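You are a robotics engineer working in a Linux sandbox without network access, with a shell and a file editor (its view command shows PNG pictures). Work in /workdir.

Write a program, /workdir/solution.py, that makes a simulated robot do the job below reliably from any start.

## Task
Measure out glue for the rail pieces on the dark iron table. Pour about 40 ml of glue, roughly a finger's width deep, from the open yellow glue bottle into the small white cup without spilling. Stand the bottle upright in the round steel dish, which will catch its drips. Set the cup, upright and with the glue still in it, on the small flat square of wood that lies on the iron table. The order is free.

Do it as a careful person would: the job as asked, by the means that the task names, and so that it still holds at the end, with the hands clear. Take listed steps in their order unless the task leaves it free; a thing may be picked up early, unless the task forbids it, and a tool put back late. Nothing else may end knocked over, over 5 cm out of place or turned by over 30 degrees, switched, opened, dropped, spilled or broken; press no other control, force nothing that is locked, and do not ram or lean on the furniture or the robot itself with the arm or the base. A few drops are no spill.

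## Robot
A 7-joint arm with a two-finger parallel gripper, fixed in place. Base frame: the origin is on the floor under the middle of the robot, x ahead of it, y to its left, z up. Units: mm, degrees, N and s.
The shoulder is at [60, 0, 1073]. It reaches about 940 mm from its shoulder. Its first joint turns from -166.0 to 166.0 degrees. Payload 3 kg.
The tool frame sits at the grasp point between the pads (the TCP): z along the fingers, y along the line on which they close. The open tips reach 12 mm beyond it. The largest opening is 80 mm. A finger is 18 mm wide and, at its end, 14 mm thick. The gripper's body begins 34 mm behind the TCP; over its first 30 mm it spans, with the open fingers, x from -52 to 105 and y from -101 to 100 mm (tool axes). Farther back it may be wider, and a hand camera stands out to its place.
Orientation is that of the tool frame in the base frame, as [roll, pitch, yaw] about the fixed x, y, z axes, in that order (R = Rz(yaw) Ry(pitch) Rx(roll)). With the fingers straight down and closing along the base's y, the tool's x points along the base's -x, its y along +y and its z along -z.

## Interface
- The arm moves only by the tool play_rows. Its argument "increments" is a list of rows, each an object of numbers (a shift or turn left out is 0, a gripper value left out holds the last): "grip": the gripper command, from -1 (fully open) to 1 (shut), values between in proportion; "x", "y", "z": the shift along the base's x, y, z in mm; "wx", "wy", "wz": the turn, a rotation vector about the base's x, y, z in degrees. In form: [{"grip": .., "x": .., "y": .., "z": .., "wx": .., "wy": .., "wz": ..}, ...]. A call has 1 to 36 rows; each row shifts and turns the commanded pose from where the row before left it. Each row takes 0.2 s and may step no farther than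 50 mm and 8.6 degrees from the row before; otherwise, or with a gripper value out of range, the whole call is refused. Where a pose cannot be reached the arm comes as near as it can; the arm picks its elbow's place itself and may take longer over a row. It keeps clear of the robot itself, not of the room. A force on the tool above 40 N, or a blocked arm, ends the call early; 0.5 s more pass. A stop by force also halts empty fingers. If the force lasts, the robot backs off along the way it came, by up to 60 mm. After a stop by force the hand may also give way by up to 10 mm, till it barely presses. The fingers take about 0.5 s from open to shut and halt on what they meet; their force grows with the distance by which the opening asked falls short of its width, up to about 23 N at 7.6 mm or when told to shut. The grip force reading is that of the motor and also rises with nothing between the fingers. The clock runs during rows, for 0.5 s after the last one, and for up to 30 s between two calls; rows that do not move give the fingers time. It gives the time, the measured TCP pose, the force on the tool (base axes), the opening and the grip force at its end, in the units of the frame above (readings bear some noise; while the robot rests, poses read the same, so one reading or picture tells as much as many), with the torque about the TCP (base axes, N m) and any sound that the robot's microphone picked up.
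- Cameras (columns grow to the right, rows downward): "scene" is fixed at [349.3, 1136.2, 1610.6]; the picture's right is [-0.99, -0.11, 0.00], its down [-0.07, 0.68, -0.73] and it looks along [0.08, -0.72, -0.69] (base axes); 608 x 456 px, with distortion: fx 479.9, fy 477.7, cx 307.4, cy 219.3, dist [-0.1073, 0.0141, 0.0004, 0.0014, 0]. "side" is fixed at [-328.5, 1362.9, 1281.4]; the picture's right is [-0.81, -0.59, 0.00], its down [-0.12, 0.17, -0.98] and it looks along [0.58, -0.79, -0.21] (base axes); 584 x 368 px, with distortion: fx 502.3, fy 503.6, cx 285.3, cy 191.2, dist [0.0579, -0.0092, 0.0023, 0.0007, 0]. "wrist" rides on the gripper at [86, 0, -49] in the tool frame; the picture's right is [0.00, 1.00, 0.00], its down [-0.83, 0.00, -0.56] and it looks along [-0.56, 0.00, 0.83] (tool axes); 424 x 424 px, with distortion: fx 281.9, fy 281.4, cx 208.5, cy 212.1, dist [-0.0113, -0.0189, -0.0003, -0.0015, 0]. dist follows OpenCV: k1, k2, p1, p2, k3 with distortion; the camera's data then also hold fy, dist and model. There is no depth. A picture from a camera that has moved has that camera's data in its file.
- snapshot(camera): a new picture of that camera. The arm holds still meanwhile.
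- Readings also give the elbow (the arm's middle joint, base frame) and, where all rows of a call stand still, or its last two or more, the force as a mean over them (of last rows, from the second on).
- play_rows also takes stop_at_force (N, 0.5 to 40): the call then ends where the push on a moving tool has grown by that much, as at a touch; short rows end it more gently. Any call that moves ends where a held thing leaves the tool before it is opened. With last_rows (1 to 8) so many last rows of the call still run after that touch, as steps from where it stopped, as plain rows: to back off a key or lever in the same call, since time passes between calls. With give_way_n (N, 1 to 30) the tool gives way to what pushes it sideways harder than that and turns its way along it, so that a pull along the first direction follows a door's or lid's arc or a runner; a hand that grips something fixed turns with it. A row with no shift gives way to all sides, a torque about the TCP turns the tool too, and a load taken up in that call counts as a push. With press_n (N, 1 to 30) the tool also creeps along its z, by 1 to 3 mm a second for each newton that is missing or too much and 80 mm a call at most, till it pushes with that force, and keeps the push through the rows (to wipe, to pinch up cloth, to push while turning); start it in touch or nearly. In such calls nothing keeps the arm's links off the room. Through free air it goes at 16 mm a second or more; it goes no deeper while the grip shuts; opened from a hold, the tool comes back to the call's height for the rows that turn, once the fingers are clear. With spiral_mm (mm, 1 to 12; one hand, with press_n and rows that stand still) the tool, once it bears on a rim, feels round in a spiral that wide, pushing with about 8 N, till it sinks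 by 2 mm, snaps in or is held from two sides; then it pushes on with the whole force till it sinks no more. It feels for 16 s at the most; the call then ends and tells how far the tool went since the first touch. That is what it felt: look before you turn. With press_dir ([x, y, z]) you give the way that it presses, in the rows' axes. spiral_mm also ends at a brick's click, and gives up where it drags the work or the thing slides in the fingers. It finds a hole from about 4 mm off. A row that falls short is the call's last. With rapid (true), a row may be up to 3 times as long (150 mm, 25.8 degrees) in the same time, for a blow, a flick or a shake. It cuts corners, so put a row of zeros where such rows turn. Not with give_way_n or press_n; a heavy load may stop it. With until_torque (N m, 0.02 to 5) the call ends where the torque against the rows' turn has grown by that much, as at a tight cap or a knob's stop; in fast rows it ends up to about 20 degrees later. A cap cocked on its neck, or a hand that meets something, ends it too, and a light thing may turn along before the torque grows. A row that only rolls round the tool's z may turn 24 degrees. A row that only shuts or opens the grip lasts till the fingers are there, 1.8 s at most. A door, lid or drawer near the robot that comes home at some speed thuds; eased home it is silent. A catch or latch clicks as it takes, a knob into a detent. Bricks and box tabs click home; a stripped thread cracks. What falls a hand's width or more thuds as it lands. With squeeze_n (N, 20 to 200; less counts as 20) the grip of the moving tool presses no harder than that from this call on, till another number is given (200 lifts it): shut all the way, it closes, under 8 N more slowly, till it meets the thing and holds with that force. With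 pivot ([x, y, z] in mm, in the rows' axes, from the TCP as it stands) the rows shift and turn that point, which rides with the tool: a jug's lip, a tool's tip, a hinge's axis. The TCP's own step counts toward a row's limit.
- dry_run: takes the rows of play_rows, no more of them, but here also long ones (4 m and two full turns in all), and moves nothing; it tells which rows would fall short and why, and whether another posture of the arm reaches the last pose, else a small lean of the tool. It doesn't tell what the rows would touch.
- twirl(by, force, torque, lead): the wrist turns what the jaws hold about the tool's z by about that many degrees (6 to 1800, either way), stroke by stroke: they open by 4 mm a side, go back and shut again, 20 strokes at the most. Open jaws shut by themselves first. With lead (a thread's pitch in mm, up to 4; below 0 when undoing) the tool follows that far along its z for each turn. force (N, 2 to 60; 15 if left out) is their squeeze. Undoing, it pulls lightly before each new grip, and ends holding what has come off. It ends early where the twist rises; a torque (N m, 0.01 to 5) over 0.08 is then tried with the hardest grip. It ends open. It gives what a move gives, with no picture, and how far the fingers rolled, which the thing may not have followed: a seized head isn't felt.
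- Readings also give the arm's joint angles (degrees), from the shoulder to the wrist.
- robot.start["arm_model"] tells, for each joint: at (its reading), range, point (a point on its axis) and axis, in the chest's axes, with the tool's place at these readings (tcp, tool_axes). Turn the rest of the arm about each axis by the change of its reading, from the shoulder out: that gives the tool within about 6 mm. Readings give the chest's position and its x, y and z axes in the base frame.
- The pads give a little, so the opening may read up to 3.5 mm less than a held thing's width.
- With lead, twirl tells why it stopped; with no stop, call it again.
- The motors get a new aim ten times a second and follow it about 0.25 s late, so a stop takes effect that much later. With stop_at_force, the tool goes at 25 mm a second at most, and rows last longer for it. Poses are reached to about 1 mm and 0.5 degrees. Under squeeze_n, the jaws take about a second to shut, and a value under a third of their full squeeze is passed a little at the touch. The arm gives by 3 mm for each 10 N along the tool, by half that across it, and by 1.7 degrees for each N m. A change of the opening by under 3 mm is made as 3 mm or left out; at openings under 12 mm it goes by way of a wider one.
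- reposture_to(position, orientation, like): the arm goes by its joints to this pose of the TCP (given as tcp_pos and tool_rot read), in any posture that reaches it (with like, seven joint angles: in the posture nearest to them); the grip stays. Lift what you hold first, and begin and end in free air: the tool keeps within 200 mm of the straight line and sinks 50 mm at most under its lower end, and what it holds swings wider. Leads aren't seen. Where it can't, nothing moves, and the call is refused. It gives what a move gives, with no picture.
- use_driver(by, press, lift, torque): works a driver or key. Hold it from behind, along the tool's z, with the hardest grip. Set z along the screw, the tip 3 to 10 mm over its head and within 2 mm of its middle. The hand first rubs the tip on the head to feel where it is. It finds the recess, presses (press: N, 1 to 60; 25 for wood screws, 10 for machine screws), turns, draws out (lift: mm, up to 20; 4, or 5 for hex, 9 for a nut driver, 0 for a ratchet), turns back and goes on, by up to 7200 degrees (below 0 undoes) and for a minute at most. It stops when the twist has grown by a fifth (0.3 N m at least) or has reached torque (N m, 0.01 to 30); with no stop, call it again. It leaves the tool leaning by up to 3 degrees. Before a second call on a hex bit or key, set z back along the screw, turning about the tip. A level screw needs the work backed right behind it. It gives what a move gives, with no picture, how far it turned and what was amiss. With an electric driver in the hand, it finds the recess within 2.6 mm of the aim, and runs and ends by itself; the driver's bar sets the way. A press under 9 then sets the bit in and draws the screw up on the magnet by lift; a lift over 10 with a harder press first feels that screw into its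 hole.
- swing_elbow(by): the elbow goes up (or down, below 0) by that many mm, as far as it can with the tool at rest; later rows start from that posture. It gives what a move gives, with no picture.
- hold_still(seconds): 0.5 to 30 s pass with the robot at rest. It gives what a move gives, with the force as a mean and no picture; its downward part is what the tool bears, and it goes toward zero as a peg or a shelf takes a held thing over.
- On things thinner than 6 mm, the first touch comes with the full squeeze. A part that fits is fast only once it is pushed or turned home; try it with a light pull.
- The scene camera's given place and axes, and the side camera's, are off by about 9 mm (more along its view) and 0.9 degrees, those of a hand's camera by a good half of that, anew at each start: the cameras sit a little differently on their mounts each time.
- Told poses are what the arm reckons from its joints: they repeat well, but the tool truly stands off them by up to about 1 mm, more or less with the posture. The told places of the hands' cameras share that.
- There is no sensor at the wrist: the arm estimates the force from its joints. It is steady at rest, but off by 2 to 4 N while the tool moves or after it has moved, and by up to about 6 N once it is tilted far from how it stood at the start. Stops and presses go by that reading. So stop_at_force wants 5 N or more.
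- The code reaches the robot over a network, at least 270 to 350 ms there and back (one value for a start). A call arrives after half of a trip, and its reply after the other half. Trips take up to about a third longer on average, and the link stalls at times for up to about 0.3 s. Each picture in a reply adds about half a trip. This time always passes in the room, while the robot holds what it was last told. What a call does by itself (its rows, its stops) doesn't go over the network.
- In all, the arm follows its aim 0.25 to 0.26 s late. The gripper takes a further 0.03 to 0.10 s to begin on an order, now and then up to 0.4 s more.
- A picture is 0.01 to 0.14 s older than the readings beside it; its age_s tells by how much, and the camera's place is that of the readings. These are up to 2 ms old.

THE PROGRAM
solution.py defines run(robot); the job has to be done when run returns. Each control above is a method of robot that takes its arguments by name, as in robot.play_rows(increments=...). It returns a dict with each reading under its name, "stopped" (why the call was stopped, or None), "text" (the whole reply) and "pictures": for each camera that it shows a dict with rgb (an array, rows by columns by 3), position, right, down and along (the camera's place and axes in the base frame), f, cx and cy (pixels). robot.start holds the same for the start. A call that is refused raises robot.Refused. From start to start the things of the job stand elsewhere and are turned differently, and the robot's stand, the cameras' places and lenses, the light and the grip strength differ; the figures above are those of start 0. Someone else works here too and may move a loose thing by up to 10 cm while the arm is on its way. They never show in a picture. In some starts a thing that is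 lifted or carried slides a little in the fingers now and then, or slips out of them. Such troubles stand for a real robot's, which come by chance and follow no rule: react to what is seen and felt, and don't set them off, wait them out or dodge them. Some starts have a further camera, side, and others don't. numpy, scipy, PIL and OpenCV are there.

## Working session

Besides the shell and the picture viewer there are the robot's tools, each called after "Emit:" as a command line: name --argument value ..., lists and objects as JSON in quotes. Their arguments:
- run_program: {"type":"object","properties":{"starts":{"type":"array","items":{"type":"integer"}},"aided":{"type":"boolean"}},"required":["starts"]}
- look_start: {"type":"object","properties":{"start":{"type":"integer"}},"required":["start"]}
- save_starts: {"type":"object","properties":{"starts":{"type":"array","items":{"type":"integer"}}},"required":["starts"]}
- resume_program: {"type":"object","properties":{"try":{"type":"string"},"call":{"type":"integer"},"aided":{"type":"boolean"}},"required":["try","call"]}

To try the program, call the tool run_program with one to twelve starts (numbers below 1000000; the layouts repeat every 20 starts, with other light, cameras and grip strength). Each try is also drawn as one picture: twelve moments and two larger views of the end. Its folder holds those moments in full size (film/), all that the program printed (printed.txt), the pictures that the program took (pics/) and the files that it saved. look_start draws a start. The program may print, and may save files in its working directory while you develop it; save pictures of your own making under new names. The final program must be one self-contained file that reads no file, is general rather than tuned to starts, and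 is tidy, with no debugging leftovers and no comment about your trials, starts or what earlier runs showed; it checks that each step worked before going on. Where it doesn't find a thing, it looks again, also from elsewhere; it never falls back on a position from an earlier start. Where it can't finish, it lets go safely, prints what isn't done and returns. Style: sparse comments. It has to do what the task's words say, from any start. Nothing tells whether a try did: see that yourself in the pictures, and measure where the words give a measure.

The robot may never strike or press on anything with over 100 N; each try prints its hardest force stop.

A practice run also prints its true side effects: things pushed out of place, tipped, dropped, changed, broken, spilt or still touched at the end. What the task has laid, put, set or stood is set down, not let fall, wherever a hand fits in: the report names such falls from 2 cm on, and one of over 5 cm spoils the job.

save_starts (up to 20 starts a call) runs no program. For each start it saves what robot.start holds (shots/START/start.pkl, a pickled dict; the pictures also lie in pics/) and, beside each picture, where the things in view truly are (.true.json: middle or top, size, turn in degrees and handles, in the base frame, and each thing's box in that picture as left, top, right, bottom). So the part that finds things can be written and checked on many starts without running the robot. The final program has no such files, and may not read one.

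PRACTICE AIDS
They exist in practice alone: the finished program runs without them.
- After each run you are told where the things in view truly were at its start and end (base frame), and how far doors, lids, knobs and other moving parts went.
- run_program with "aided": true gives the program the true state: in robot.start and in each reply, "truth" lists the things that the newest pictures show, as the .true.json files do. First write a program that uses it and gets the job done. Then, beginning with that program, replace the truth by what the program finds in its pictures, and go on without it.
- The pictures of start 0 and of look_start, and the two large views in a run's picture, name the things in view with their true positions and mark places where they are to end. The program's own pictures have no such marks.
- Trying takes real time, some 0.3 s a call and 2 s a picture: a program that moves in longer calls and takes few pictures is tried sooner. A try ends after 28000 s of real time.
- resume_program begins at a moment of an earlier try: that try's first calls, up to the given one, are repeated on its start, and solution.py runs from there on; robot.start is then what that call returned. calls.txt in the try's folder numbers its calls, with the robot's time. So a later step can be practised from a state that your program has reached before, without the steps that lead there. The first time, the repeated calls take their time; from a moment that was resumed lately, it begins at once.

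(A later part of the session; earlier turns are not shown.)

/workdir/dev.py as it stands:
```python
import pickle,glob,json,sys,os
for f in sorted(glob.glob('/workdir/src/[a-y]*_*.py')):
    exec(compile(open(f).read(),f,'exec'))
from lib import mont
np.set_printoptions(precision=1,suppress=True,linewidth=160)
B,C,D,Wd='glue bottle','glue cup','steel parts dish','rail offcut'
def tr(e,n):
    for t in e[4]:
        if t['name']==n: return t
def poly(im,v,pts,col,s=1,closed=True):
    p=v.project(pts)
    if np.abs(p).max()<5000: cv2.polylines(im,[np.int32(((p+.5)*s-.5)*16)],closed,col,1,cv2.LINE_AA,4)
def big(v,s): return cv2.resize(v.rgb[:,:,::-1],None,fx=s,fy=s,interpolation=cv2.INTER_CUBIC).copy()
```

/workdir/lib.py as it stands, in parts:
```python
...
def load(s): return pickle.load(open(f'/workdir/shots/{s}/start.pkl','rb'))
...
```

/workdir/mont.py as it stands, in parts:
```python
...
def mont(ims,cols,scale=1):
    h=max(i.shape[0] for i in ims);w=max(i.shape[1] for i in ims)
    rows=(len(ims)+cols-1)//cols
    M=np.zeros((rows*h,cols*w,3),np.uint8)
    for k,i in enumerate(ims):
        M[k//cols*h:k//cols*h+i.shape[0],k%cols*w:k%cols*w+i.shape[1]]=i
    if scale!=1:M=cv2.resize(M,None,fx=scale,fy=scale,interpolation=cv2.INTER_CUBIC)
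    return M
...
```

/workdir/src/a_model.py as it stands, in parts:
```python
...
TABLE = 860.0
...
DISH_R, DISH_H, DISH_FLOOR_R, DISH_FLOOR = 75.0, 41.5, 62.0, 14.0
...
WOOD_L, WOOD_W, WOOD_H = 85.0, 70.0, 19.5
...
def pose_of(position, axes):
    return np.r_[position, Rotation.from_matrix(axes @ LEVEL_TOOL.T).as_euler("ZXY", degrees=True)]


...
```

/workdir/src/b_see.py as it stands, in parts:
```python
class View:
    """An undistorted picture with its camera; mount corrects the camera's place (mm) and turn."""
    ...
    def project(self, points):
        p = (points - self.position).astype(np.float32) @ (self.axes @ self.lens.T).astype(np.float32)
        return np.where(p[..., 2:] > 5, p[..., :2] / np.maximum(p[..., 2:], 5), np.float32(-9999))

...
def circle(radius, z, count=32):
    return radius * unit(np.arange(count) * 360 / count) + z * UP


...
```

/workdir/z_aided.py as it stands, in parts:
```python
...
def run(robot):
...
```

Emit:
run_program --starts '[0,2,3,4,5,6,7,12]' --aided true

```text
start 0: the program ran to its end; ended at 1894 s after 1789 calls; force stops 0; side effects: glue bottle is still touched; picture: runs/008_start0/film.png
truly, at the start (base frame, mm): glue bottle middle [777.0, 374.0, 944.0], turned 29.0 degrees; glue cup middle [664.0, 372.0, 886.0], turned -178.0 degrees; steel parts dish middle [418.0, 681.0, 881.0], turned -164.0 degrees; rail offcut middle [506.0, 374.0, 870.0], turned 4.0 degrees
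truly, at the end (base frame, mm): glue bottle middle [568.0, 307.0, 1041.0], turned 107.0 degrees; glue cup middle [507.0, 371.0, 906.0], turned 178.0 degrees; steel parts dish middle [418.0, 681.0, 881.0], turned -164.0 degrees; rail offcut middle [506.0, 374.0, 870.0], turned 4.0 degrees; fence middle [699.0, 256.0, 891.0], slid to 0.0 (shut -920.0, open 570.0); oil jar lid middle [685.0, 565.0, 865.0], turned 90.0 degrees; upper right bar clamp tail stop middle [882.0, 464.0, 986.0], slid to 0.0 (shut -337.0, open 180.0); upper right bar clamp pull pin middle [873.0, 464.0, 934.0], slid to -0.0 (shut 0.0, open 7.0); jar of finishing oil middle [780.0, 575.0, 903.0], turned 90.0 degrees; middle bar clamp pull pin middle [873.0, 52.0, 964.0], slid to -0.0 (shut 0.0, open 7.0); middle bar clamp tail stop middle [882.0, 52.0, 912.0], slid to 0.0 (shut -337.0, open 180.0); oil brush middle [745.0, 650.0, 868.0], turned 178.0 degrees
truly, parts that move: upper right bar clamp tail stop slides from -337 (shut) to 180 (open) mm: 0 at the start, 0 to 0 on the way, 0 at the end; upper right bar clamp pull pin slides from 0 (shut) to 7 (open) mm: -0 at the start, -0 to -0 on the way, -0 at the end; fence slides from -920 (shut) to 570 (open) mm: 0 at the start, 0 to 0 on the way, 0 at the end; middle bar clamp pull pin slides from 0 (shut) to 7 (open) mm: -0 at the start, -0 to -0 on the way, -0 at the end; middle bar clamp tail stop slides from -337 (shut) to 180 (open) mm: 0 at the start, 0 to 0 on the way, 0 at the end; fence lock lever turns from 0 (shut) to 75 (open) degrees: -0 at the start, -0 to -0 on the way, -0 at the end; right bar clamp pull pin slides from 0 (shut) to 7 (open) mm: -0 at the start, -0 to -0 on the way, -0 at the end
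ok 5

start 2: the program ran to its end; ended at 171 s after 132 calls; force stops 0; side effects: none; picture: runs/008_start2/film.png
truly, at the start (base frame, mm): glue bottle middle [848.0, 370.0, 944.0], turned -179.0 degrees; glue cup middle [635.0, 406.0, 886.0], turned -64.0 degrees; steel parts dish middle [542.0, 595.0, 881.0], turned 87.0 degrees; rail offcut middle [443.0, 421.0, 870.0], turned -101.0 degrees
truly, at the end (base frame, mm): glue bottle middle [541.0, 593.0, 958.0], turned -162.0 degrees; glue cup middle [442.0, 421.0, 906.0], turned -39.0 degrees; steel parts dish middle [542.0, 595.0, 881.0], turned 87.0 degrees; rail offcut middle [443.0, 421.0, 870.0], turned -101.0 degrees; fence middle [699.0, 256.0, 891.0], slid to 0.0 (shut -920.0, open 570.0); red nozzle cover middle [670.0, 173.0, 907.0], turned 90.0 degrees; nozzle cap middle [670.0, 173.0, 886.0], turned 90.0 degrees; oil jar lid middle [685.0, 565.0, 865.0], turned 90.0 degrees; jar of finishing oil middle [780.0, 575.0, 903.0], turned 90.0 degrees; wax sponge middle [600.0, 730.0, 876.0]; oil brush middle [745.0, 650.0, 868.0], turned 178.0 degrees; upper right bar clamp tail stop middle [882.0, 464.0, 986.0], slid to 0.0 (shut -337.0, open 180.0)
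truly, parts that move: upper right bar clamp tail stop slides from -337 (shut) to 180 (open) mm: 0 at the start, 0 to 0 on the way, 0 at the end; fence slides from -920 (shut) to 570 (open) mm: 0 at the start, 0 to 0 on the way, 0 at the end; upper right bar clamp pull pin slides from 0 (shut) to 7 (open) mm: -0 at the start, -0 to -0 on the way, -0 at the end; middle bar clamp pull pin slides from 0 (shut) to 7 (open) mm: -0 at the start, -0 to -0 on the way, -0 at the end; middle bar clamp tail stop slides from -337 (shut) to 180 (open) mm: 0 at the start, 0 to 0 on the way, 0 at the end; right bar clamp pull pin slides from 0 (shut) to 7 (open) mm: -0 at the start, -0 to -0 on the way, -0 at the end; right bar clamp tail stop slides from -337 (shut) to 180 (open) mm: 0 at the start, 0 to 0 on the way, 0 at the end
ok 40

start 3: the program ran to its end; ended at 177 s after 126 calls; force stops 0; side effects: none; picture: runs/008_start3/film.png
truly, at the start (base frame, mm): glue bottle middle [787.0, -329.0, 944.0], turned 84.0 degrees; glue cup middle [700.0, -255.0, 886.0], turned 110.0 degrees; steel parts dish middle [699.0, 95.0, 881.0], turned 123.0 degrees; rail offcut middle [577.0, -112.0, 870.0], turned -144.0 degrees; red nozzle cover middle [561.0, -387.0, 907.0], turned 45.0 degrees; nozzle cap middle [561.0, -387.0, 886.0], turned 45.0 degrees; fence middle [640.0, -348.0, 891.0], slid to 0.0 (shut -920.0, open 570.0); fence lock lever middle [285.0, 6.0, 777.0], turned to -0.0 degrees (shut 0.0, open 75.0)
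truly, at the end (base frame, mm): glue bottle middle [697.0, 99.0, 958.0], turned -147.0 degrees; glue cup middle [576.0, -110.0, 906.0], turned 110.0 degrees; steel parts dish middle [699.0, 95.0, 881.0], turned 123.0 degrees; rail offcut middle [577.0, -112.0, 870.0], turned -144.0 degrees; fence middle [640.0, -348.0, 891.0], slid to 0.0 (shut -920.0, open 570.0); oil jar lid middle [849.0, -120.0, 865.0], turned 45.0 degrees; jar of finishing oil middle [923.0, -180.0, 903.0], turned 45.0 degrees; upper right bar clamp tail stop middle [917.0, -331.0, 986.0], slid to 0.0 (shut -337.0, open 180.0); upper right bar clamp pull pin middle [910.0, -325.0, 934.0], slid to -0.0 (shut 0.0, open 7.0); oil brush middle [951.0, -103.0, 868.0], turned 133.0 degrees; wax sponge middle [905.0, 57.0, 876.0]; fence lock lever middle [285.0, 6.0, 777.0], turned to -0.0 degrees (shut 0.0, open 75.0)
truly, parts that move: fence slides from -920 (shut) to 570 (open) mm: 0 at the start, 0 to 0 on the way, 0 at the end; fence lock lever turns from 0 (shut) to 75 (open) degrees: -0 at the start, -0 to -0 on the way, -0 at the end; upper right bar clamp tail stop slides from -337 (shut) to 180 (open) mm: 0 at the start, 0 to 0 on the way, 0 at the end; upper right bar clamp pull pin slides from 0 (shut) to 7 (open) mm: -0 at the start, -0 to -0 on the way, -0 at the end; middle bar clamp pull pin slides from 0 (shut) to 7 (open) mm: -0 at the start, -0 to -0 on the way, -0 at the end; middle bar clamp tail stop slides from -337 (shut) to 180 (open) mm: 0 at the start, 0 to 0 on the way, 0 at the end
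ok 37

start 4: the program ran to its end; ended at 2094 s after 1895 calls; force stops 0; side effects: none; picture: runs/008_start4/film.png
truly, at the start (base frame, mm): glue bottle middle [788.0, -364.0, 944.0], turned -114.0 degrees; glue cup middle [662.0, -197.0, 886.0], turned -62.0 degrees; steel parts dish middle [721.0, 104.0, 881.0], turned -52.0 degrees; rail offcut middle [542.0, 14.0, 870.0], turned 6.0 degrees; red nozzle cover middle [560.0, -387.0, 907.0], turned 45.0 degrees; nozzle cap middle [560.0, -387.0, 886.0], turned 45.0 degrees; fence middle [640.0, -348.0, 891.0], slid to 0.0 (shut -920.0, open 570.0)
truly, at the end (base frame, mm): glue bottle middle [728.0, 105.0, 958.0], turned -136.0 degrees; glue cup middle [543.0, 14.0, 906.0], turned -61.0 degrees; steel parts dish middle [721.0, 104.0, 881.0], turned -52.0 degrees; rail offcut middle [542.0, 14.0, 870.0], turned 6.0 degrees; fence lock lever middle [285.0, 6.0, 777.0], turned to -0.0 degrees (shut 0.0, open 75.0); wax sponge middle [905.0, 56.0, 876.0]; oil jar lid middle [849.0, -120.0, 865.0], turned 45.0 degrees
truly, parts that move: fence slides from -920 (shut) to 570 (open) mm: 0 at the start, 0 to 0 on the way, -0 at the end; upper right bar clamp tail stop slides from -337 (shut) to 180 (open) mm: 0 at the start, 0 to 0 on the way, 0 at the end; upper right bar clamp pull pin slides from 0 (shut) to 7 (open) mm: -0 at the start, -0 to -0 on the way, -0 at the end; middle bar clamp pull pin slides from 0 (shut) to 7 (open) mm: -0 at the start, -0 to -0 on the way, -0 at the end; middle bar clamp tail stop slides from -337 (shut) to 180 (open) mm: 0 at the start, 0 to 0 on the way, 0 at the end; fence lock lever turns from 0 (shut) to 75 (open) degrees: -0 at the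 start, -0 to -0 on the way, -0 at the end
ok 8

start 5: the program ran to its end; ended at 73 s after 37 calls; force stops 0; side effects: none; picture: runs/008_start5/film.png
truly, at the start (base frame, mm): glue bottle middle [709.0, 465.0, 944.0], turned -18.0 degrees; glue cup middle [572.0, 446.0, 886.0], turned 121.0 degrees; steel parts dish middle [231.0, 383.0, 881.0], turned -15.0 degrees; rail offcut middle [453.0, 231.0, 870.0], turned 95.0 degrees; wax sponge middle [297.0, 552.0, 876.0]; oil jar lid middle [474.0, 495.0, 865.0], turned 135.0 degrees; wax tin lid middle [173.0, 640.0, 866.0], turned 155.0 degrees; oil brush middle [456.0, 598.0, 868.0], turned -137.0 degrees; jar of finishing oil middle [534.0, 569.0, 903.0], turned 135.0 degrees; tin of paste wax middle [262.0, 728.0, 878.0], turned 135.0 degrees
truly, at the end (base frame, mm): glue bottle middle [231.0, 383.0, 958.0], turned 41.0 degrees; glue cup middle [572.0, 446.0, 886.0], turned 121.0 degrees; steel parts dish middle [231.0, 383.0, 881.0], turned -15.0 degrees; rail offcut middle [453.0, 231.0, 870.0], turned 95.0 degrees; oil jar lid middle [474.0, 495.0, 865.0], turned 135.0 degrees; wax sponge middle [297.0, 552.0, 876.0]
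truly, parts that move: upper right bar clamp tail stop slides from -337 (shut) to 180 (open) mm: 0 at the start, 0 to 0 on the way, 0 at the end; upper right bar clamp pull pin slides from 0 (shut) to 7 (open) mm: -0 at the start, -0 to -0 on the way, -0 at the end; fence slides from -920 (shut) to 570 (open) mm: 0 at the start, 0 to 0 on the way, 0 at the end; middle bar clamp tail stop slides from -337 (shut) to 180 (open) mm: 0 at the start, 0 to 0 on the way, 0 at the end; right bar clamp pull pin slides from 0 (shut) to 7 (open) mm: -0 at the start, -0 to -0 on the way, -0 at the end
FAILED Blocked('there is no room for the hand at the cup')

start 6: the program ran to its end; ended at 2476 s after 2436 calls; force stops 0; side effects: glue bottle is still touched; picture: runs/008_start6/film.png
truly, at the start (base frame, mm): glue bottle middle [867.0, 372.0, 944.0], turned 154.0 degrees; glue cup middle [427.0, 498.0, 886.0], turned 74.0 degrees; steel parts dish middle [588.0, 550.0, 881.0], turned 90.0 degrees; rail offcut middle [472.0, 375.0, 870.0], turned 63.0 degrees
truly, at the end (base frame, mm): glue bottle middle [387.0, 375.0, 1044.0], turned 92.0 degrees; glue cup middle [472.0, 374.0, 906.0], turned 73.0 degrees; steel parts dish middle [588.0, 550.0, 881.0], turned 90.0 degrees; rail offcut middle [472.0, 375.0, 870.0], turned 63.0 degrees; fence middle [749.0, 256.0, 891.0], slid to 0.0 (shut -920.0, open 570.0); red nozzle cover middle [720.0, 173.0, 907.0], turned 90.0 degrees; nozzle cap middle [720.0, 173.0, 886.0], turned 90.0 degrees; oil jar lid middle [735.0, 565.0, 865.0], turned 90.0 degrees
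truly, parts that move: upper right bar clamp tail stop slides from -337 (shut) to 180 (open) mm: 0 at the start, 0 to 0 on the way, 0 at the end; fence slides from -920 (shut) to 570 (open) mm: 0 at the start, 0 to 0 on the way, 0 at the end; upper right bar clamp pull pin slides from 0 (shut) to 7 (open) mm: -0 at the start, -0 to -0 on the way, -0 at the end; middle bar clamp pull pin slides from 0 (shut) to 7 (open) mm: -0 at the start, -0 to -0 on the way, -0 at the end; middle bar clamp tail stop slides from -337 (shut) to 180 (open) mm: 0 at the start, 0 to 0 on the way, 0 at the end; fence lock lever turns from 0 (shut) to 75 (open) degrees: -0 at the start, -0 to -0 on the way, -0 at the end; right bar clamp pull pin slides from 0 (shut) to 7 (open) mm: -0 at the start, -0 to -0 on the way, -0 at the end; right bar clamp tail stop slides from -337 (shut) to 180 (open) mm: 0 at the start, 0 to 0 on the way, 0 at the end
ok 5

start 7: the program ran to its end; ended at 788 s after 831 calls; force stops 0; side effects: glue bottle tipped; spilled 70 ml or g; glue bottle is still touched; something was spilt; picture: runs/008_start7/film.png
truly, at the start (base frame, mm): glue bottle middle [811.0, 163.0, 944.0], turned 122.0 degrees; glue cup middle [717.0, 370.0, 886.0], turned 94.0 degrees; steel parts dish middle [551.0, 468.0, 881.0], turned -97.0 degrees; rail offcut middle [406.0, 570.0, 870.0], turned -9.0 degrees; fence lock lever middle [247.0, 256.0, 777.0], turned to -0.0 degrees (shut 0.0, open 75.0)
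truly, at the end (base frame, mm): glue bottle middle [475.0, 516.0, 987.0], turned -127.0 degrees; glue cup middle [406.0, 568.0, 906.0], turned 100.0 degrees; steel parts dish middle [551.0, 468.0, 881.0], turned -97.0 degrees; rail offcut middle [406.0, 570.0, 870.0], turned -9.0 degrees; wax sponge middle [650.0, 730.0, 876.0]; oil jar lid middle [735.0, 565.0, 865.0], turned 90.0 degrees; oil brush middle [795.0, 650.0, 868.0], turned 178.0 degrees; jar of finishing oil middle [830.0, 575.0, 903.0], turned 90.0 degrees; fence lock lever middle [247.0, 256.0, 777.0], turned to -0.0 degrees (shut 0.0, open 75.0); wax tin lid middle [625.0, 880.0, 866.0], turned 110.0 degrees; fence middle [749.0, 256.0, 891.0], slid to 0.0 (shut -920.0, open 570.0)
truly, parts that move: fence lock lever turns from 0 (shut) to 75 (open) degrees: -0 at the start, -0 to -0 on the way, -0 at the end; upper right bar clamp tail stop slides from -337 (shut) to 180 (open) mm: 0 at the start, 0 to 0 on the way, 0 at the end; fence slides from -920 (shut) to 570 (open) mm: 0 at the start, 0 to 0 on the way, 0 at the end; upper right bar clamp pull pin slides from 0 (shut) to 7 (open) mm: -0 at the start, -0 to -0 on the way, -0 at the end; middle bar clamp pull pin slides from 0 (shut) to 7 (open) mm: -0 at the start, -0 to -0 on the way, -0 at the end; middle bar clamp tail stop slides from -337 (shut) to 180 (open) mm: 0 at the start, 0 to 0 on the way, 0 at the end
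FAILED Trouble('no glue comes')

start 12: the program ran to its end; ended at 893 s after 844 calls; force stops 0; side effects: glue bottle is still touched; picture: runs/008_start12/film.png
truly, at the start (base frame, mm): glue bottle middle [572.0, 414.0, 944.0], turned 16.0 degrees; glue cup middle [687.0, 419.0, 886.0], turned -107.0 degrees; steel parts dish middle [434.0, 580.0, 881.0], turned 117.0 degrees; rail offcut middle [447.0, 385.0, 870.0], turned -5.0 degrees; fence lock lever middle [197.0, 256.0, 777.0], turned to -0.0 degrees (shut 0.0, open 75.0)
truly, at the end (base frame, mm): glue bottle middle [530.0, 362.0, 1038.0], turned 67.0 degrees; glue cup middle [444.0, 387.0, 906.0], turned -80.0 degrees; steel parts dish middle [434.0, 580.0, 881.0], turned 117.0 degrees; rail offcut middle [447.0, 385.0, 870.0], turned -5.0 degrees; fence middle [699.0, 256.0, 891.0], slid to 0.0 (shut -920.0, open 570.0); red nozzle cover middle [670.0, 173.0, 907.0], turned 90.0 degrees; nozzle cap middle [670.0, 173.0, 886.0], turned 90.0 degrees; oil jar lid middle [685.0, 565.0, 865.0], turned 90.0 degrees; jar of finishing oil middle [780.0, 575.0, 903.0], turned 90.0 degrees; upper right bar clamp tail stop middle [882.0, 464.0, 986.0], slid to 0.0 (shut -337.0, open 180.0); oil brush middle [745.0, 650.0, 868.0], turned 178.0 degrees; wax sponge middle [600.0, 730.0, 876.0]
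truly, parts that move: fence lock lever turns from 0 (shut) to 75 (open) degrees: -0 at the start, -0 to -0 on the way, -0 at the end; upper right bar clamp tail stop slides from -337 (shut) to 180 (open) mm: 0 at the start, 0 to 0 on the way, 0 at the end; fence slides from -920 (shut) to 570 (open) mm: 0 at the start, 0 to 0 on the way, 0 at the end; upper right bar clamp pull pin slides from 0 (shut) to 7 (open) mm: -0 at the start, -0 to -0 on the way, -0 at the end; middle bar clamp pull pin slides from 0 (shut) to 7 (open) mm: -0 at the start, -0 to -0 on the way, -0 at the end; middle bar clamp tail stop slides from -337 (shut) to 180 (open) mm: 0 at the start, 0 to 0 on the way, 0 at the end
FAILED Trouble('a move fell short')
```

```bash
cd /workdir && cat > so.py <<'E'
import sys,re
out=[];run=[]
for l in open(sys.argv[1]+'/out.txt').read().split('\n')[:int(sys.argv[2]) if len(sys.argv)>2 else None]:
    m=re.match(r'   ([\d.]+) ([\d.-]+) ([\d.-]+) ?(\w*)$',l)
    if m: run.append(f'{float(m[2]):.0f}:{float(m[3]):.0f}{m[4][:1]}');continue
    if run: out.append('   '+' '.join(run));run=[]
    out.append(re.sub(r' +',' ',l)[:170])
print('\n'.join(out+[' '.join(run)]))
E
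for s in 0 7; do echo == $s; python3 so.py runs/008_start$s 115; done; for s in 4 6 12; do echo == $s; python3 so.py runs/008_start$s 110 | tail -n +9; done;  du -sh runs
```

```text
== 0
22.8 put cup wood [ 583.8 261.5 1223.9 -112.5 -0.1 68.2] 80.1 0.1
22.8 take cup [ 583.8 261.5 1223.9 -112.5 -0.1 68.2] 80.1 0.1
32.4 hover wood [628.2 364.5 915.9 -80. 8.4 84.8] 3.4 23.1
36.7 set_down [469.8 366.3 973.4 -80. 8.6 84.8] 3.4 23.0
 stop 44.9 stopped in row 19: the force on the tool changed by as much [470.7, 366.8, 922.2] 3.4 [0.6, -0.8, 1.6]
48.6 pour [463.6 369. 990.8 -80. 8.7 84.6] 39.5 0.0
48.6 take bottle [463.6 369. 990.8 -80. 8.7 84.6] 39.5 0.0
 hold [-105.7 -0.7 27.7] 13.8 0
 hold [-105.3 -1.7 28.4] 13.8 0
   50:0
90.7 trickle [ 564.4 346.2 1048.1 156.2 -0.9 63.4] 62.9 22.7
   50:0 52:0 53:0 54:0 56:0 58:0 59:0 60:0 62:0 64:0 65:0 66:0 68:0 70:0 71:0 72:0
 hold [-104.1 -1. 34.3] 16.5
   74:0 76:0 77:1 78:4 79:9 79:14 79:18 79:18 79:21 80:21 81:24 81:24 82:31 82:33 82:38 50:35
146.3 trickle [568.4 343.8 998.5 156.4 -0.9 91.2] 62.9 22.6
   78:39 79:41 50:31
157.6 trickle [ 568.9 343.7 1002.8 156.5 -0.8 88.2] 62.9 22.3
   75:38 75:39 50:12
168.6 trickle [ 567.8 343.9 1006.6 156.5 -0.9 84.8] 62.9 22.8
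   71:38 72:38 50:9
180.4 pour [ 592.4 334.3 1061.1 155.5 -0.9 13.8] 62.9 22.5
 hold [-102.7 -2.4 34.6] 16.5 3
 hold [-102.6 -2.1 38.7] 18.9
   50:12
189.9 trickle [ 564.8 347.2 1048.7 156.2 -1.1 68.2] 62.9 21.8
   50:37 51:40 50:39
200.9 put bottle dish [ 593.8 333.8 1061.5 155.9 -1. 19.1] 62.9 22.3
200.9 hover dish [ 593.8 333.8 1061.5 155.9 -1. 19.1] 62.9 22.3
 hold [-102.7 -1.1 37.9] 18.9 1
207.4 set_down [ 422.7 681.8 1031.4 143.5 -1. 18.7] 62.9 22.4
 stop 215.7 stopped in row 18: the force on the tool changed by as much [420.7, 681.9, 983.6] 62.9 [1.9, 0.1, -1.7]
219.7 inspect bottle [ 442.4 665.3 1077.3 143.5 -1. 18.8] 79.8 0.2
222.4 inspect cup [ 463.6 576.4 1141.8 113.5 0.1 35.5] 79.8 0.0
   0:10
226.3 pour [ 540.4 294.8 1005.4 113.5 -0.1 35.8] 79.8 0.1
226.3 take bottle [ 540.4 294.8 1005.4 113.5 -0.1 35.8] 79.8 0.1
 hold [-95.9 0.6 27.5] 13.8 0
 hold [-95.9 -0.8 28. ] 13.8 0
 hold [-95.9 -0.4 34.5] 17.5
   50:0
253.9 trickle [ 554.8 319.5 1047.3 132. -0.2 67.1] 62.9 22.8
   50:3 51:4 51:5 51:5 52:6 53:7 54:8 54:9 55:10 56:11 56:12 57:41 50:4
277.9 trickle [ 554.9 319.1 1039.1 132. -0.2 70.3] 62.9 22.7
   53:8 54:9 54:9 54:10 55:11 56:12 56:12 57:41 50:4
295.4 trickle [ 556.3 318.8 1039.4 131.9 -0.2 70.5] 62.9 22.2
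   53:9 54:10 54:10 55:10 55:11 56:12 57:41 50:4
311.7 trickle [ 555.9 319.2 1040.6 132.4 -0.2 69.7] 62.9 22.7
53:8 53:9 53:9
== 7
22.8 put cup wood [ 634.5 237.7 1222.3 -112.3 -0.2 68.1] 79.9 0.1
22.8 take cup [ 634.5 237.7 1222.3 -112.3 -0.2 68.1] 79.9 0.1
32.7 hover wood [681.3 362.4 913.9 -80.1 8.8 85.1] 4.1 31.6
39.2 set_down [370.4 562.2 973.4 -80. 8.8 85.1] 3.1 32.2
 stop 47.1 stopped in row 19: the force on the tool changed by as much [370.6, 563.0, 922.4] 3.1 [2.0, -0.5, -1.2]
50.8 pour [363.7 563.9 991.5 -80. 8.6 85. ] 40.1 0.1
50.8 take bottle [363.7 563.9 991.5 -80. 8.6 85. ] 40.1 0.1
 hold [-94.6 -0.1 28.5] 13.9 0
 hold [-94.7 0.2 29.2] 13.9 0
   50:0
94.5 trickle [ 452.9 511.8 1025.6 132.2 -0.6 63.5] 62.2 32.0
   50:0 52:0 53:0 54:0 56:1 58:0
 hold [-94.1 -0.1 31.1] 15.7
   59:0 60:0 62:0 64:0 65:0 66:0 68:0 70:2 70:5 71:7 72:12 72:8 72:11 73:28 73:10 74:8 74:26
 hold [-92.4 0. 35.7] 18.4
   75:32 50:31
137.7 trickle [456.5 508. 987.1 132.3 -0.6 89.3] 61.9 31.7
   71:10 72:12 72:9 73:8 74:12 75:7 75:6 76:8 77:7 77:5 78:9 79:6 80:4 80:12 81:3 82:4 82:9 83:4 84:3 84:8 85:5 86:6 86:7 87:10 88:140 50:140
184.6 put bottle dish [ 468.7 494.8 1051.7 131.9 -0.7 18.4] 60.9 27.8
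184.6 hover dish [ 468.7 494.8 1051.7 131.9 -0.7 18.4] 60.9 27.8
 hold [-90.9 -0.9 40.7] 18.4 1
187.9 set_down [ 552.5 461.5 1021.1 132. -0.7 18.2] 60.9 28.2
 stop 196.2 stopped in row 18: the force on the tool changed by as much [557.3, 458.9, 973.7] 60.9 [-2.7, -3.7, 0.5]
200.3 inspect bottle [ 574.8 438.7 1067.7 132. -0.6 18.3] 79.9 0.1
202.1 inspect cup [ 626.5 383.1 1141.5 131.6 -0.4 36. ] 79.9 0.0
   0:1
205.7 pour [ 426.2 544.8 1090.3 131.6 -0.1 59.8] 79.9 0.1
205.7 take bottle [ 426.2 544.8 1090.3 131.6 -0.1 59.8] 79.9 0.1
 hold [-96.7 0.1 27.3] 13.8 0
 stop 222.2 stopped in row 9: the held thing left the tool; the commande [549.7, 464.6, 1116.2] 0.0 [-1.7, -2.3, -0.5]
Trouble: a move was stopped: stopped in row 9: the held thing left the tool; the commanded pose is now the measured one
231.9 pour [ 412.8 556.1 1207.6 179.6 0. 80.2] 79.9 0.1
231.9 take bottle [ 412.8 556.1 1207.6 179.6 0. 80.2] 79.9 0.1
 hold [-96.1 -0.4 26.6] 14.1 0
 hold [-96. 0. 27.6] 14.1 0
   50:2
257.4 trickle [ 452.5 515.7 1025.4 131.7 0. 64.2] 60.9 30.6
50:2 51:2 51:4 52:2 53:5 54:3 54:8 55:8 56:0 57:0 59:12 59:0 61:12 61:10 62:0 63:1 64:0 66:0 68:0 69:0 70:0 72:0 74:0 75:0 76:0 78:0 80:0 81:0 82:1 84:2 85:3
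== 4
 hold [-96. -2.2 25.2] 13.8 0
   50:0
90.8 trickle [494.2 67.2 995.5 -47.9 -0.6 63.5] 61.6 32.6
   50:0 52:0 53:0 54:0 56:0 58:0 59:0 60:0 62:0 64:0 65:0 66:0 68:0 70:0 71:0 72:0 74:0 76:1 77:4 78:12 78:17 78:18 78:18 78:20 79:21 80:27 80:30 80:33 80:38 50:16
146.1 trickle [490.1 72.3 977.5 -47.6 -0.4 89.4] 61.6 32.5
   76:39 76:40 50:15
157.4 trickle [490.2 72.5 977.4 -47.5 -0.5 86.4] 61.6 32.0
   72:40 50:15
166.7 trickle [490.6 71.7 976.1 -47.8 -0.7 82. ] 61.6 32.5
   68:38 69:38 50:2
179.4 pour [ 478.4 82.3 1052. -48.4 -0.8 13.6] 61.0 30.4
 hold [-95.9 -1.8 26.9] 13.8 1
 hold [-98.3 -0.6 29. ] 15.2
   50:5
190.6 trickle [507.9 73.1 997.6 -60. -0.7 64.8] 61.0 30.1
   50:5 51:6 51:7 52:8 53:9 54:9 54:11 55:10 56:12 56:12 57:12 58:37 50:6
216.0 trickle [506.7 74.6 987.3 -60. -0.6 68.6] 61.0 30.1
   54:10 54:11 54:11 55:11 56:12 56:12 57:37 50:6
233.2 trickle [506.8 74.5 989. -60. -0.6 67.9] 61.0 30.2
   53:9 54:10 55:11 55:11 56:12 57:12 57:37 50:6
250.4 trickle [507.1 75. 988. -59.9 -0.7 68.4] 61.0 30.1
   53:10 54:10 55:11 56:12 56:12 57:37 50:7
268.3 pour [ 494.9 94.8 1055.1 -60.4 -0.5 15.3] 61.0 29.9
 hold [-97.6 -2.7 28.7] 15.2 1
   50:6
278.0 trickle [508.1 72.7 996.6 -59.7 -0.5 65.2] 61.0 30.1
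50:6 51:8 51:8 52:8 53:9 54:10 54:10 55:11 56:12 56:12
== 6
 hold [-105.5 -1.1 29.2] 13.5 0
   50:0
90.1 trickle [ 529.2 350. 1051.3 156.1 -0.6 63.3] 61.8 42.5
   50:0 52:0 53:0
 hold [-107.4 -0.8 28.3] 13.9
   54:0 56:0 58:0 59:0 60:0 62:0 64:0 65:0 66:0 68:0 70:0 71:0 72:0 74:0 76:0 77:0 78:0 80:1 82:6 82:12 82:18 82:19 82:24 82:23 83:24 84:27 84:30 84:36 84:36 84:37 85:38 86:45 50:18
153.9 trickle [532.8 348.4 993.4 156.2 -0.5 94.9] 61.5 42.1
   82:51 50:18
164.1 trickle [ 533.8 348.5 1000.8 156.4 -0.7 91. ] 61.5 41.7
   78:49 50:14
173.6 trickle [ 533.4 347.9 1006.3 156.4 -0.7 87. ] 61.5 42.0
   74:47 50:6
183.9 pour [ 558.4 337.5 1064. 155.7 -0.8 13.5] 61.5 41.9
 hold [-106. -0.8 28.9] 13.9 1
   50:6
193.3 trickle [ 528.2 351.4 1050.3 156.2 -0.8 63.6] 61.5 41.7
   50:6 51:7 51:8 52:10 53:10 54:11 54:12 55:44 50:6
211.2 trickle [ 528.3 351. 1048.2 156.1 -1. 64.4] 61.5 42.1
   51:8 52:8 52:10 53:10 54:12 54:12 55:42 50:6
227.5 trickle [ 528.4 350.9 1048. 156.2 -0.8 64.4] 61.5 42.1
   51:8 52:9 52:10 53:11 54:12 55:12 55:44 50:7
243.9 trickle [ 528.1 350.7 1048.5 156.1 -1. 65. ] 61.5 41.9
   51:8 52:9 53:10 53:11 54:12 55:13 56:42 50:6
262.7 pour [ 556.3 338.7 1065.4 155.8 -0.9 13.8] 61.5 42.0
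 hold [-106.2 -1.5 29.6] 13.9 1
   50:6
272.0 trickle [ 528.4 349.8 1051.3 156.3 -0.9 63.7] 61.5 41.7
50:7 51:8 51:9 52:10 53:10 54:12 54:12 55:44 50:7
== 12
 stop 51.0 stopped in row 18: the force on the tool changed by as much [431.5, 581.7, 972.4] 62.0 [0.6, 2.1, -0.9]
55.1 put cup wood [ 410.1 598.8 1064.2 -39.2 -0.2 14.2] 80.0 0.1
55.1 take cup [ 410.1 598.8 1064.2 -39.2 -0.2 14.2] 80.0 0.1
70.7 hover wood [651.2 412.6 914.8 100.1 -8.6 69.9] 3.7 36.2
75.6 set_down [415.8 364.4 972.9 124.1 -8.5 69.6] 3.7 35.7
 stop 83.3 stopped in row 18: the force on the tool changed by as much [417.3, 364.9, 923.3] 3.7 [0.0, -0.5, 2.1]
86.9 pour [419.6 349.8 990.2 124.1 -8.6 69.6] 39.7 0.1
86.9 take bottle [419.6 349.8 990.2 124.1 -8.6 69.6] 39.7 0.1
 hold [-96.7 0.1 27.9] 14.3 0
 hold [-96.5 0.5 27.8] 14.3 1
   50:0
112.4 trickle [ 512.4 372.4 1027.7 167.9 0.3 64.6] 61.1 35.1
   50:0 52:0 53:0 54:0 56:0 58:0 59:0 60:0 62:0 64:0 65:0 66:0 68:0 70:2 70:3 71:6 72:11 72:14 72:16 72:16 72:16 73:18 74:19 74:25 74:24 74:25 75:31 76:34 76:39 50:16
163.2 trickle [517.2 370.6 983.7 167.8 0. 86.1] 61.1 35.5
   72:38 72:38 50:16
173.5 trickle [517.6 370.8 988.2 167.9 0.1 83. ] 61.1 35.1
   68:36 69:36 50:14
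183.5 trickle [517.1 370.5 992.1 167.8 0.1 79.7] 60.8 35.6
   65:37 66:36 50:8
194.7 pour [ 535.3 367.2 1055. 168. 0.4 14.9] 60.8 35.2
 hold [-95.9 1.4 27.1] 14.3 0
   50:6
203.8 trickle [ 512.2 371.6 1028. 167.9 -0.1 64.2] 60.8 35.6
   50:6 51:7 51:8 52:9 53:10 54:10 54:11 55:12 56:36 50:6
222.4 trickle [ 512.7 371.7 1024.2 167.9 0.4 65.9] 60.8 34.8
   52:8 52:10 53:10 54:11 54:12 55:12 56:36 50:6
238.5 trickle [ 512.7 371.4 1024. 167.8 0.3 66.2] 60.8 35.3
   52:9 52:9 53:10 54:11 55:12 55:12 56:35 50:6
254.3 trickle [ 512.7 371.9 1023.6 167.8 0.2 66.4] 60.8 34.4
   52:9 53:10 53:10 54:11 55:12 56:12 56:35 50:6
273.0 pour [ 535.4 366.7 1055.7 168. 0.5 14.6] 60.8 35.0
 hold [-95.9 1.6 27.7] 14.3 0
   50:6
281.7 trickle [ 511.4 370.5 1028.2 167.7 0.2 64.4] 60.8 34.8
50:6 51:7 51:8
3.2G	runs
```

```bash
cd /workdir && rm -rf runs/008_*/pics; python3 - <<'E'
from dev import *
for s in (0,2,3,4,5,6,7,12):
    f=f'runs/008_start{s}/log.pkl';L=pickle.load(open(f,'rb'));pickle.dump(L[:130],open(f,'wb'));del L
ims=[]
for s,pick in ((0,lambda G:[G[0],G[35],G[36],G[39],G[42]]),(4,lambda G:[G[0],G[29],G[30],G[33],G[34]]),(7,lambda G:[G[0],G[16],G[19],G[22],G[25],G[26],G[30],G[35],G[42],G[51]])):
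    L=pickle.load(open(f'runs/008_start{s}/log.pkl','rb'));G=[e for e in L if e[0].endswith('gauge')]
    for e in pick(G):
        im=e[2]['rgb'][:,:,::-1].copy();cv2.putText(im,f"{s} {e[5]['tilt']:.0f}",(5,20),0,.7,(0,255,0),2);ims.append(im)
cv2.imwrite('v/a.png',mont(ims,5,.85))
E
du -sh runs
```

```text
658M	runs
```

View /workdir/v/a.png

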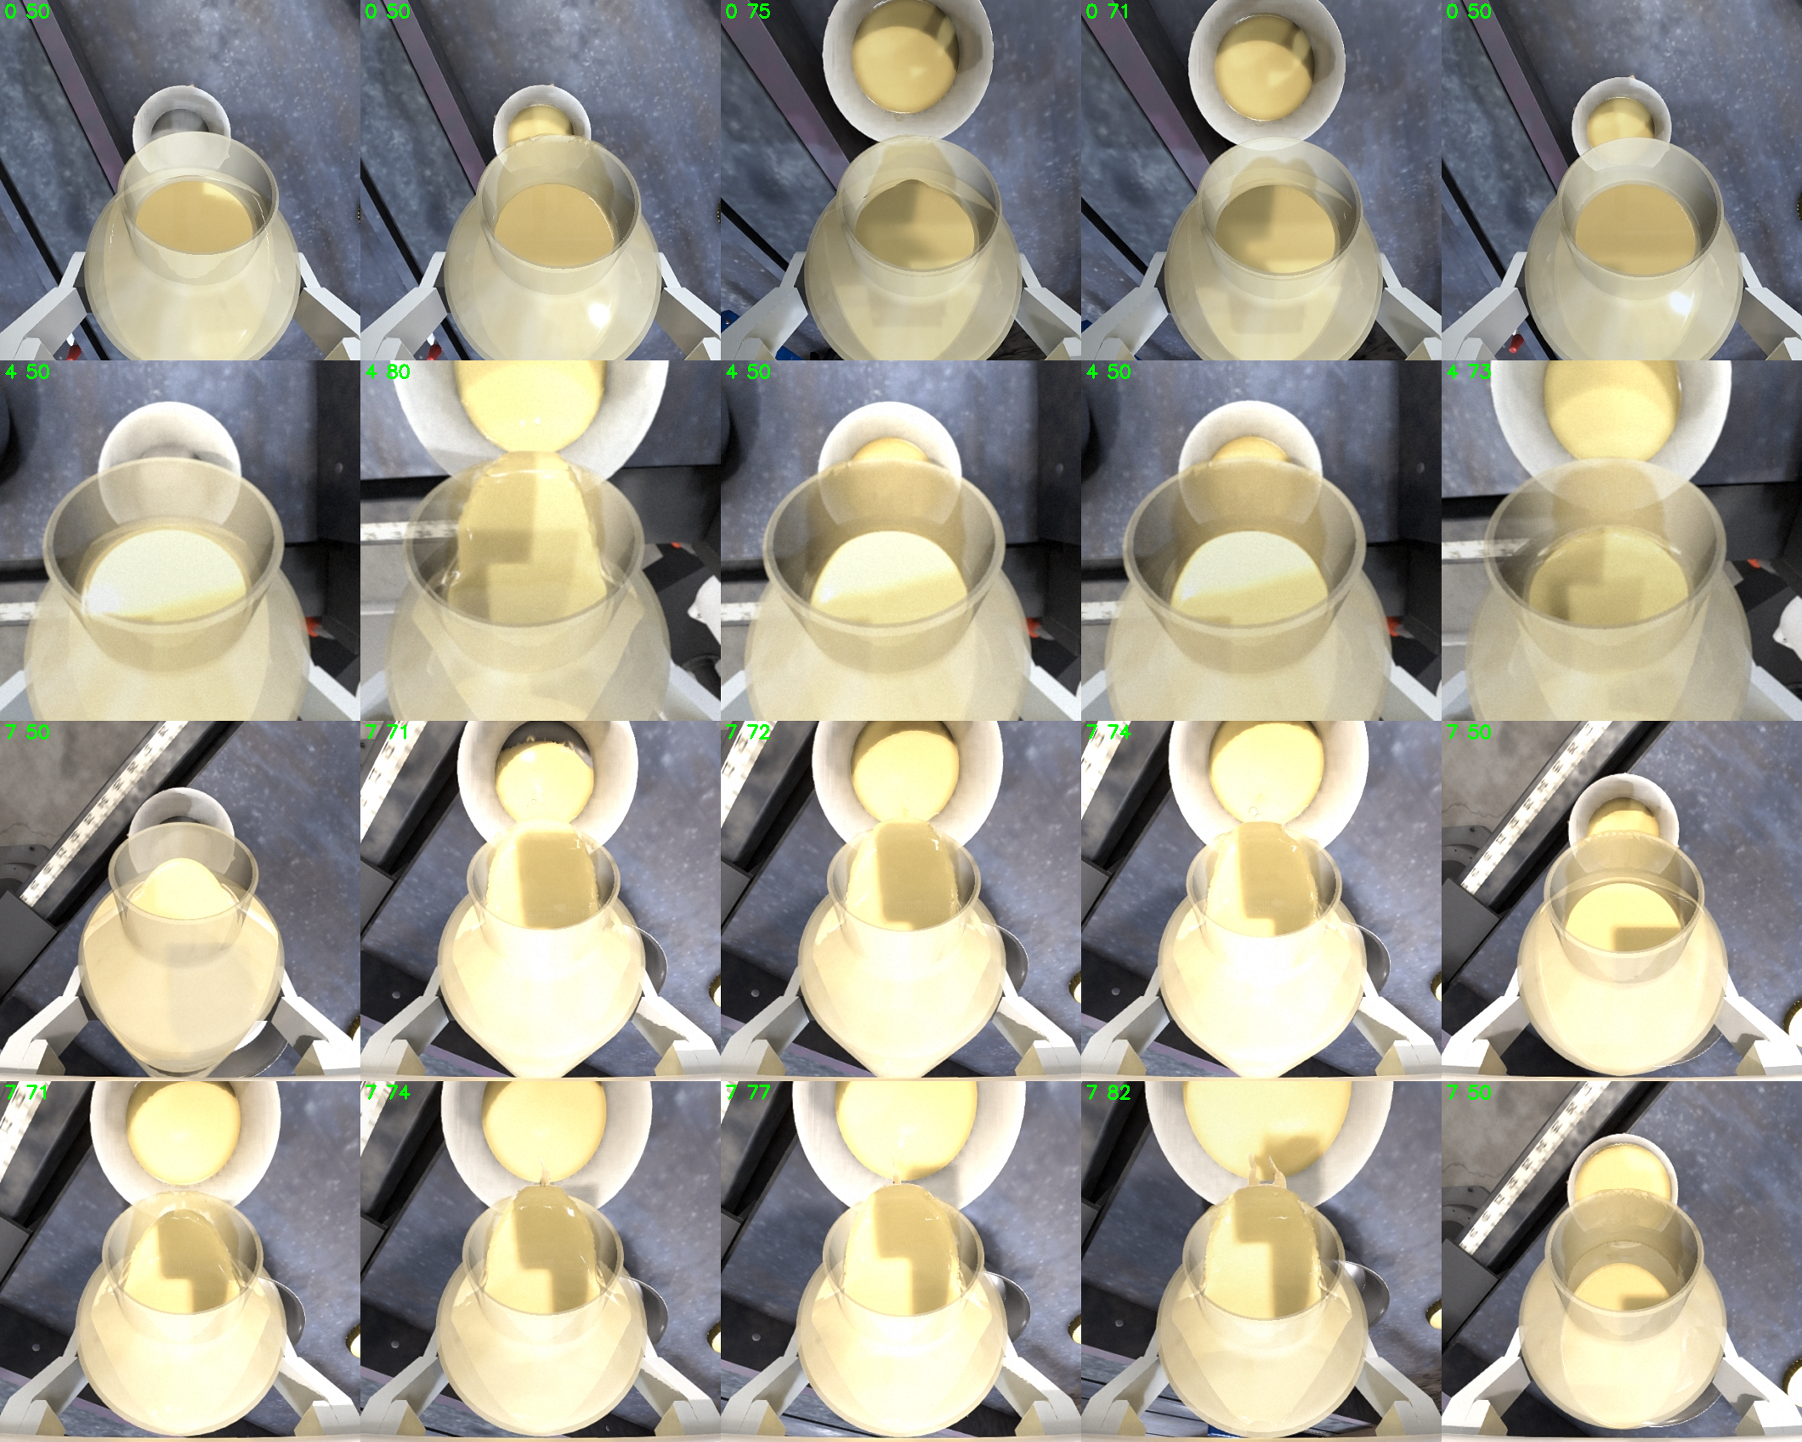

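```bash
cd /workdir && cat >> dev.py <<'E'
NM={'bottle':B,'cup':C,'dish':D,'wood':Wd}
def logs(pat='008_*'):
    for f in sorted(glob.glob(f'/workdir/runs/{pat}/log.pkl')): yield f.split('/')[-2],pickle.load(open(f,'rb'))
def posof(e): return pose_of(e[3]['tcp_pos'],Rotation.from_euler('xyz',e[3]['tool_rot'],degrees=True).as_matrix())
def tplace(e,n):
    t=e[5]['T'][NM[n]];z=t['foot_top_z'][0]
    return np.r_[t['centre'][:2],min((TABLE,TABLE+WOOD_H,TABLE+DISH_FLOOR),key=lambda a:abs(a-z))]
def thold(e):
    t=tr(e,B);p=posof(e);ax=Rotation.from_euler('ZY',[p[3],t['tilt'] if p[5]>35 else 0],degrees=True).as_matrix()
    return np.array(t['centre'])-84*ax[:,2],ax
E
python3 - <<'E'
from dev import *
ims=[]
for n,L in logs():
    if n[9:] not in ('0','4','6','7','2','3'):continue
    G=[e for e in L if e[0].endswith('check_hold')][:1]+[e for e in L if e[0].endswith('gauge')][20:21]
    for e in G:
        v=View(e[2],e[5]['mount']);im=big(v,1.1);f,ax=thold(e)
        for r,h,col in ((16,168,(255,0,0)),(32,132,(0,0,255)),(16,148,(0,160,0))):
            for p in v.project(f+circle(r,h,40)@ax.T): cv2.circle(im,np.int32(p*1.1+.5),1,col,-1)
        ims.append(im)
cv2.imwrite('v/a.png',mont(ims,4,1))
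E
```

```text
(no output)
```

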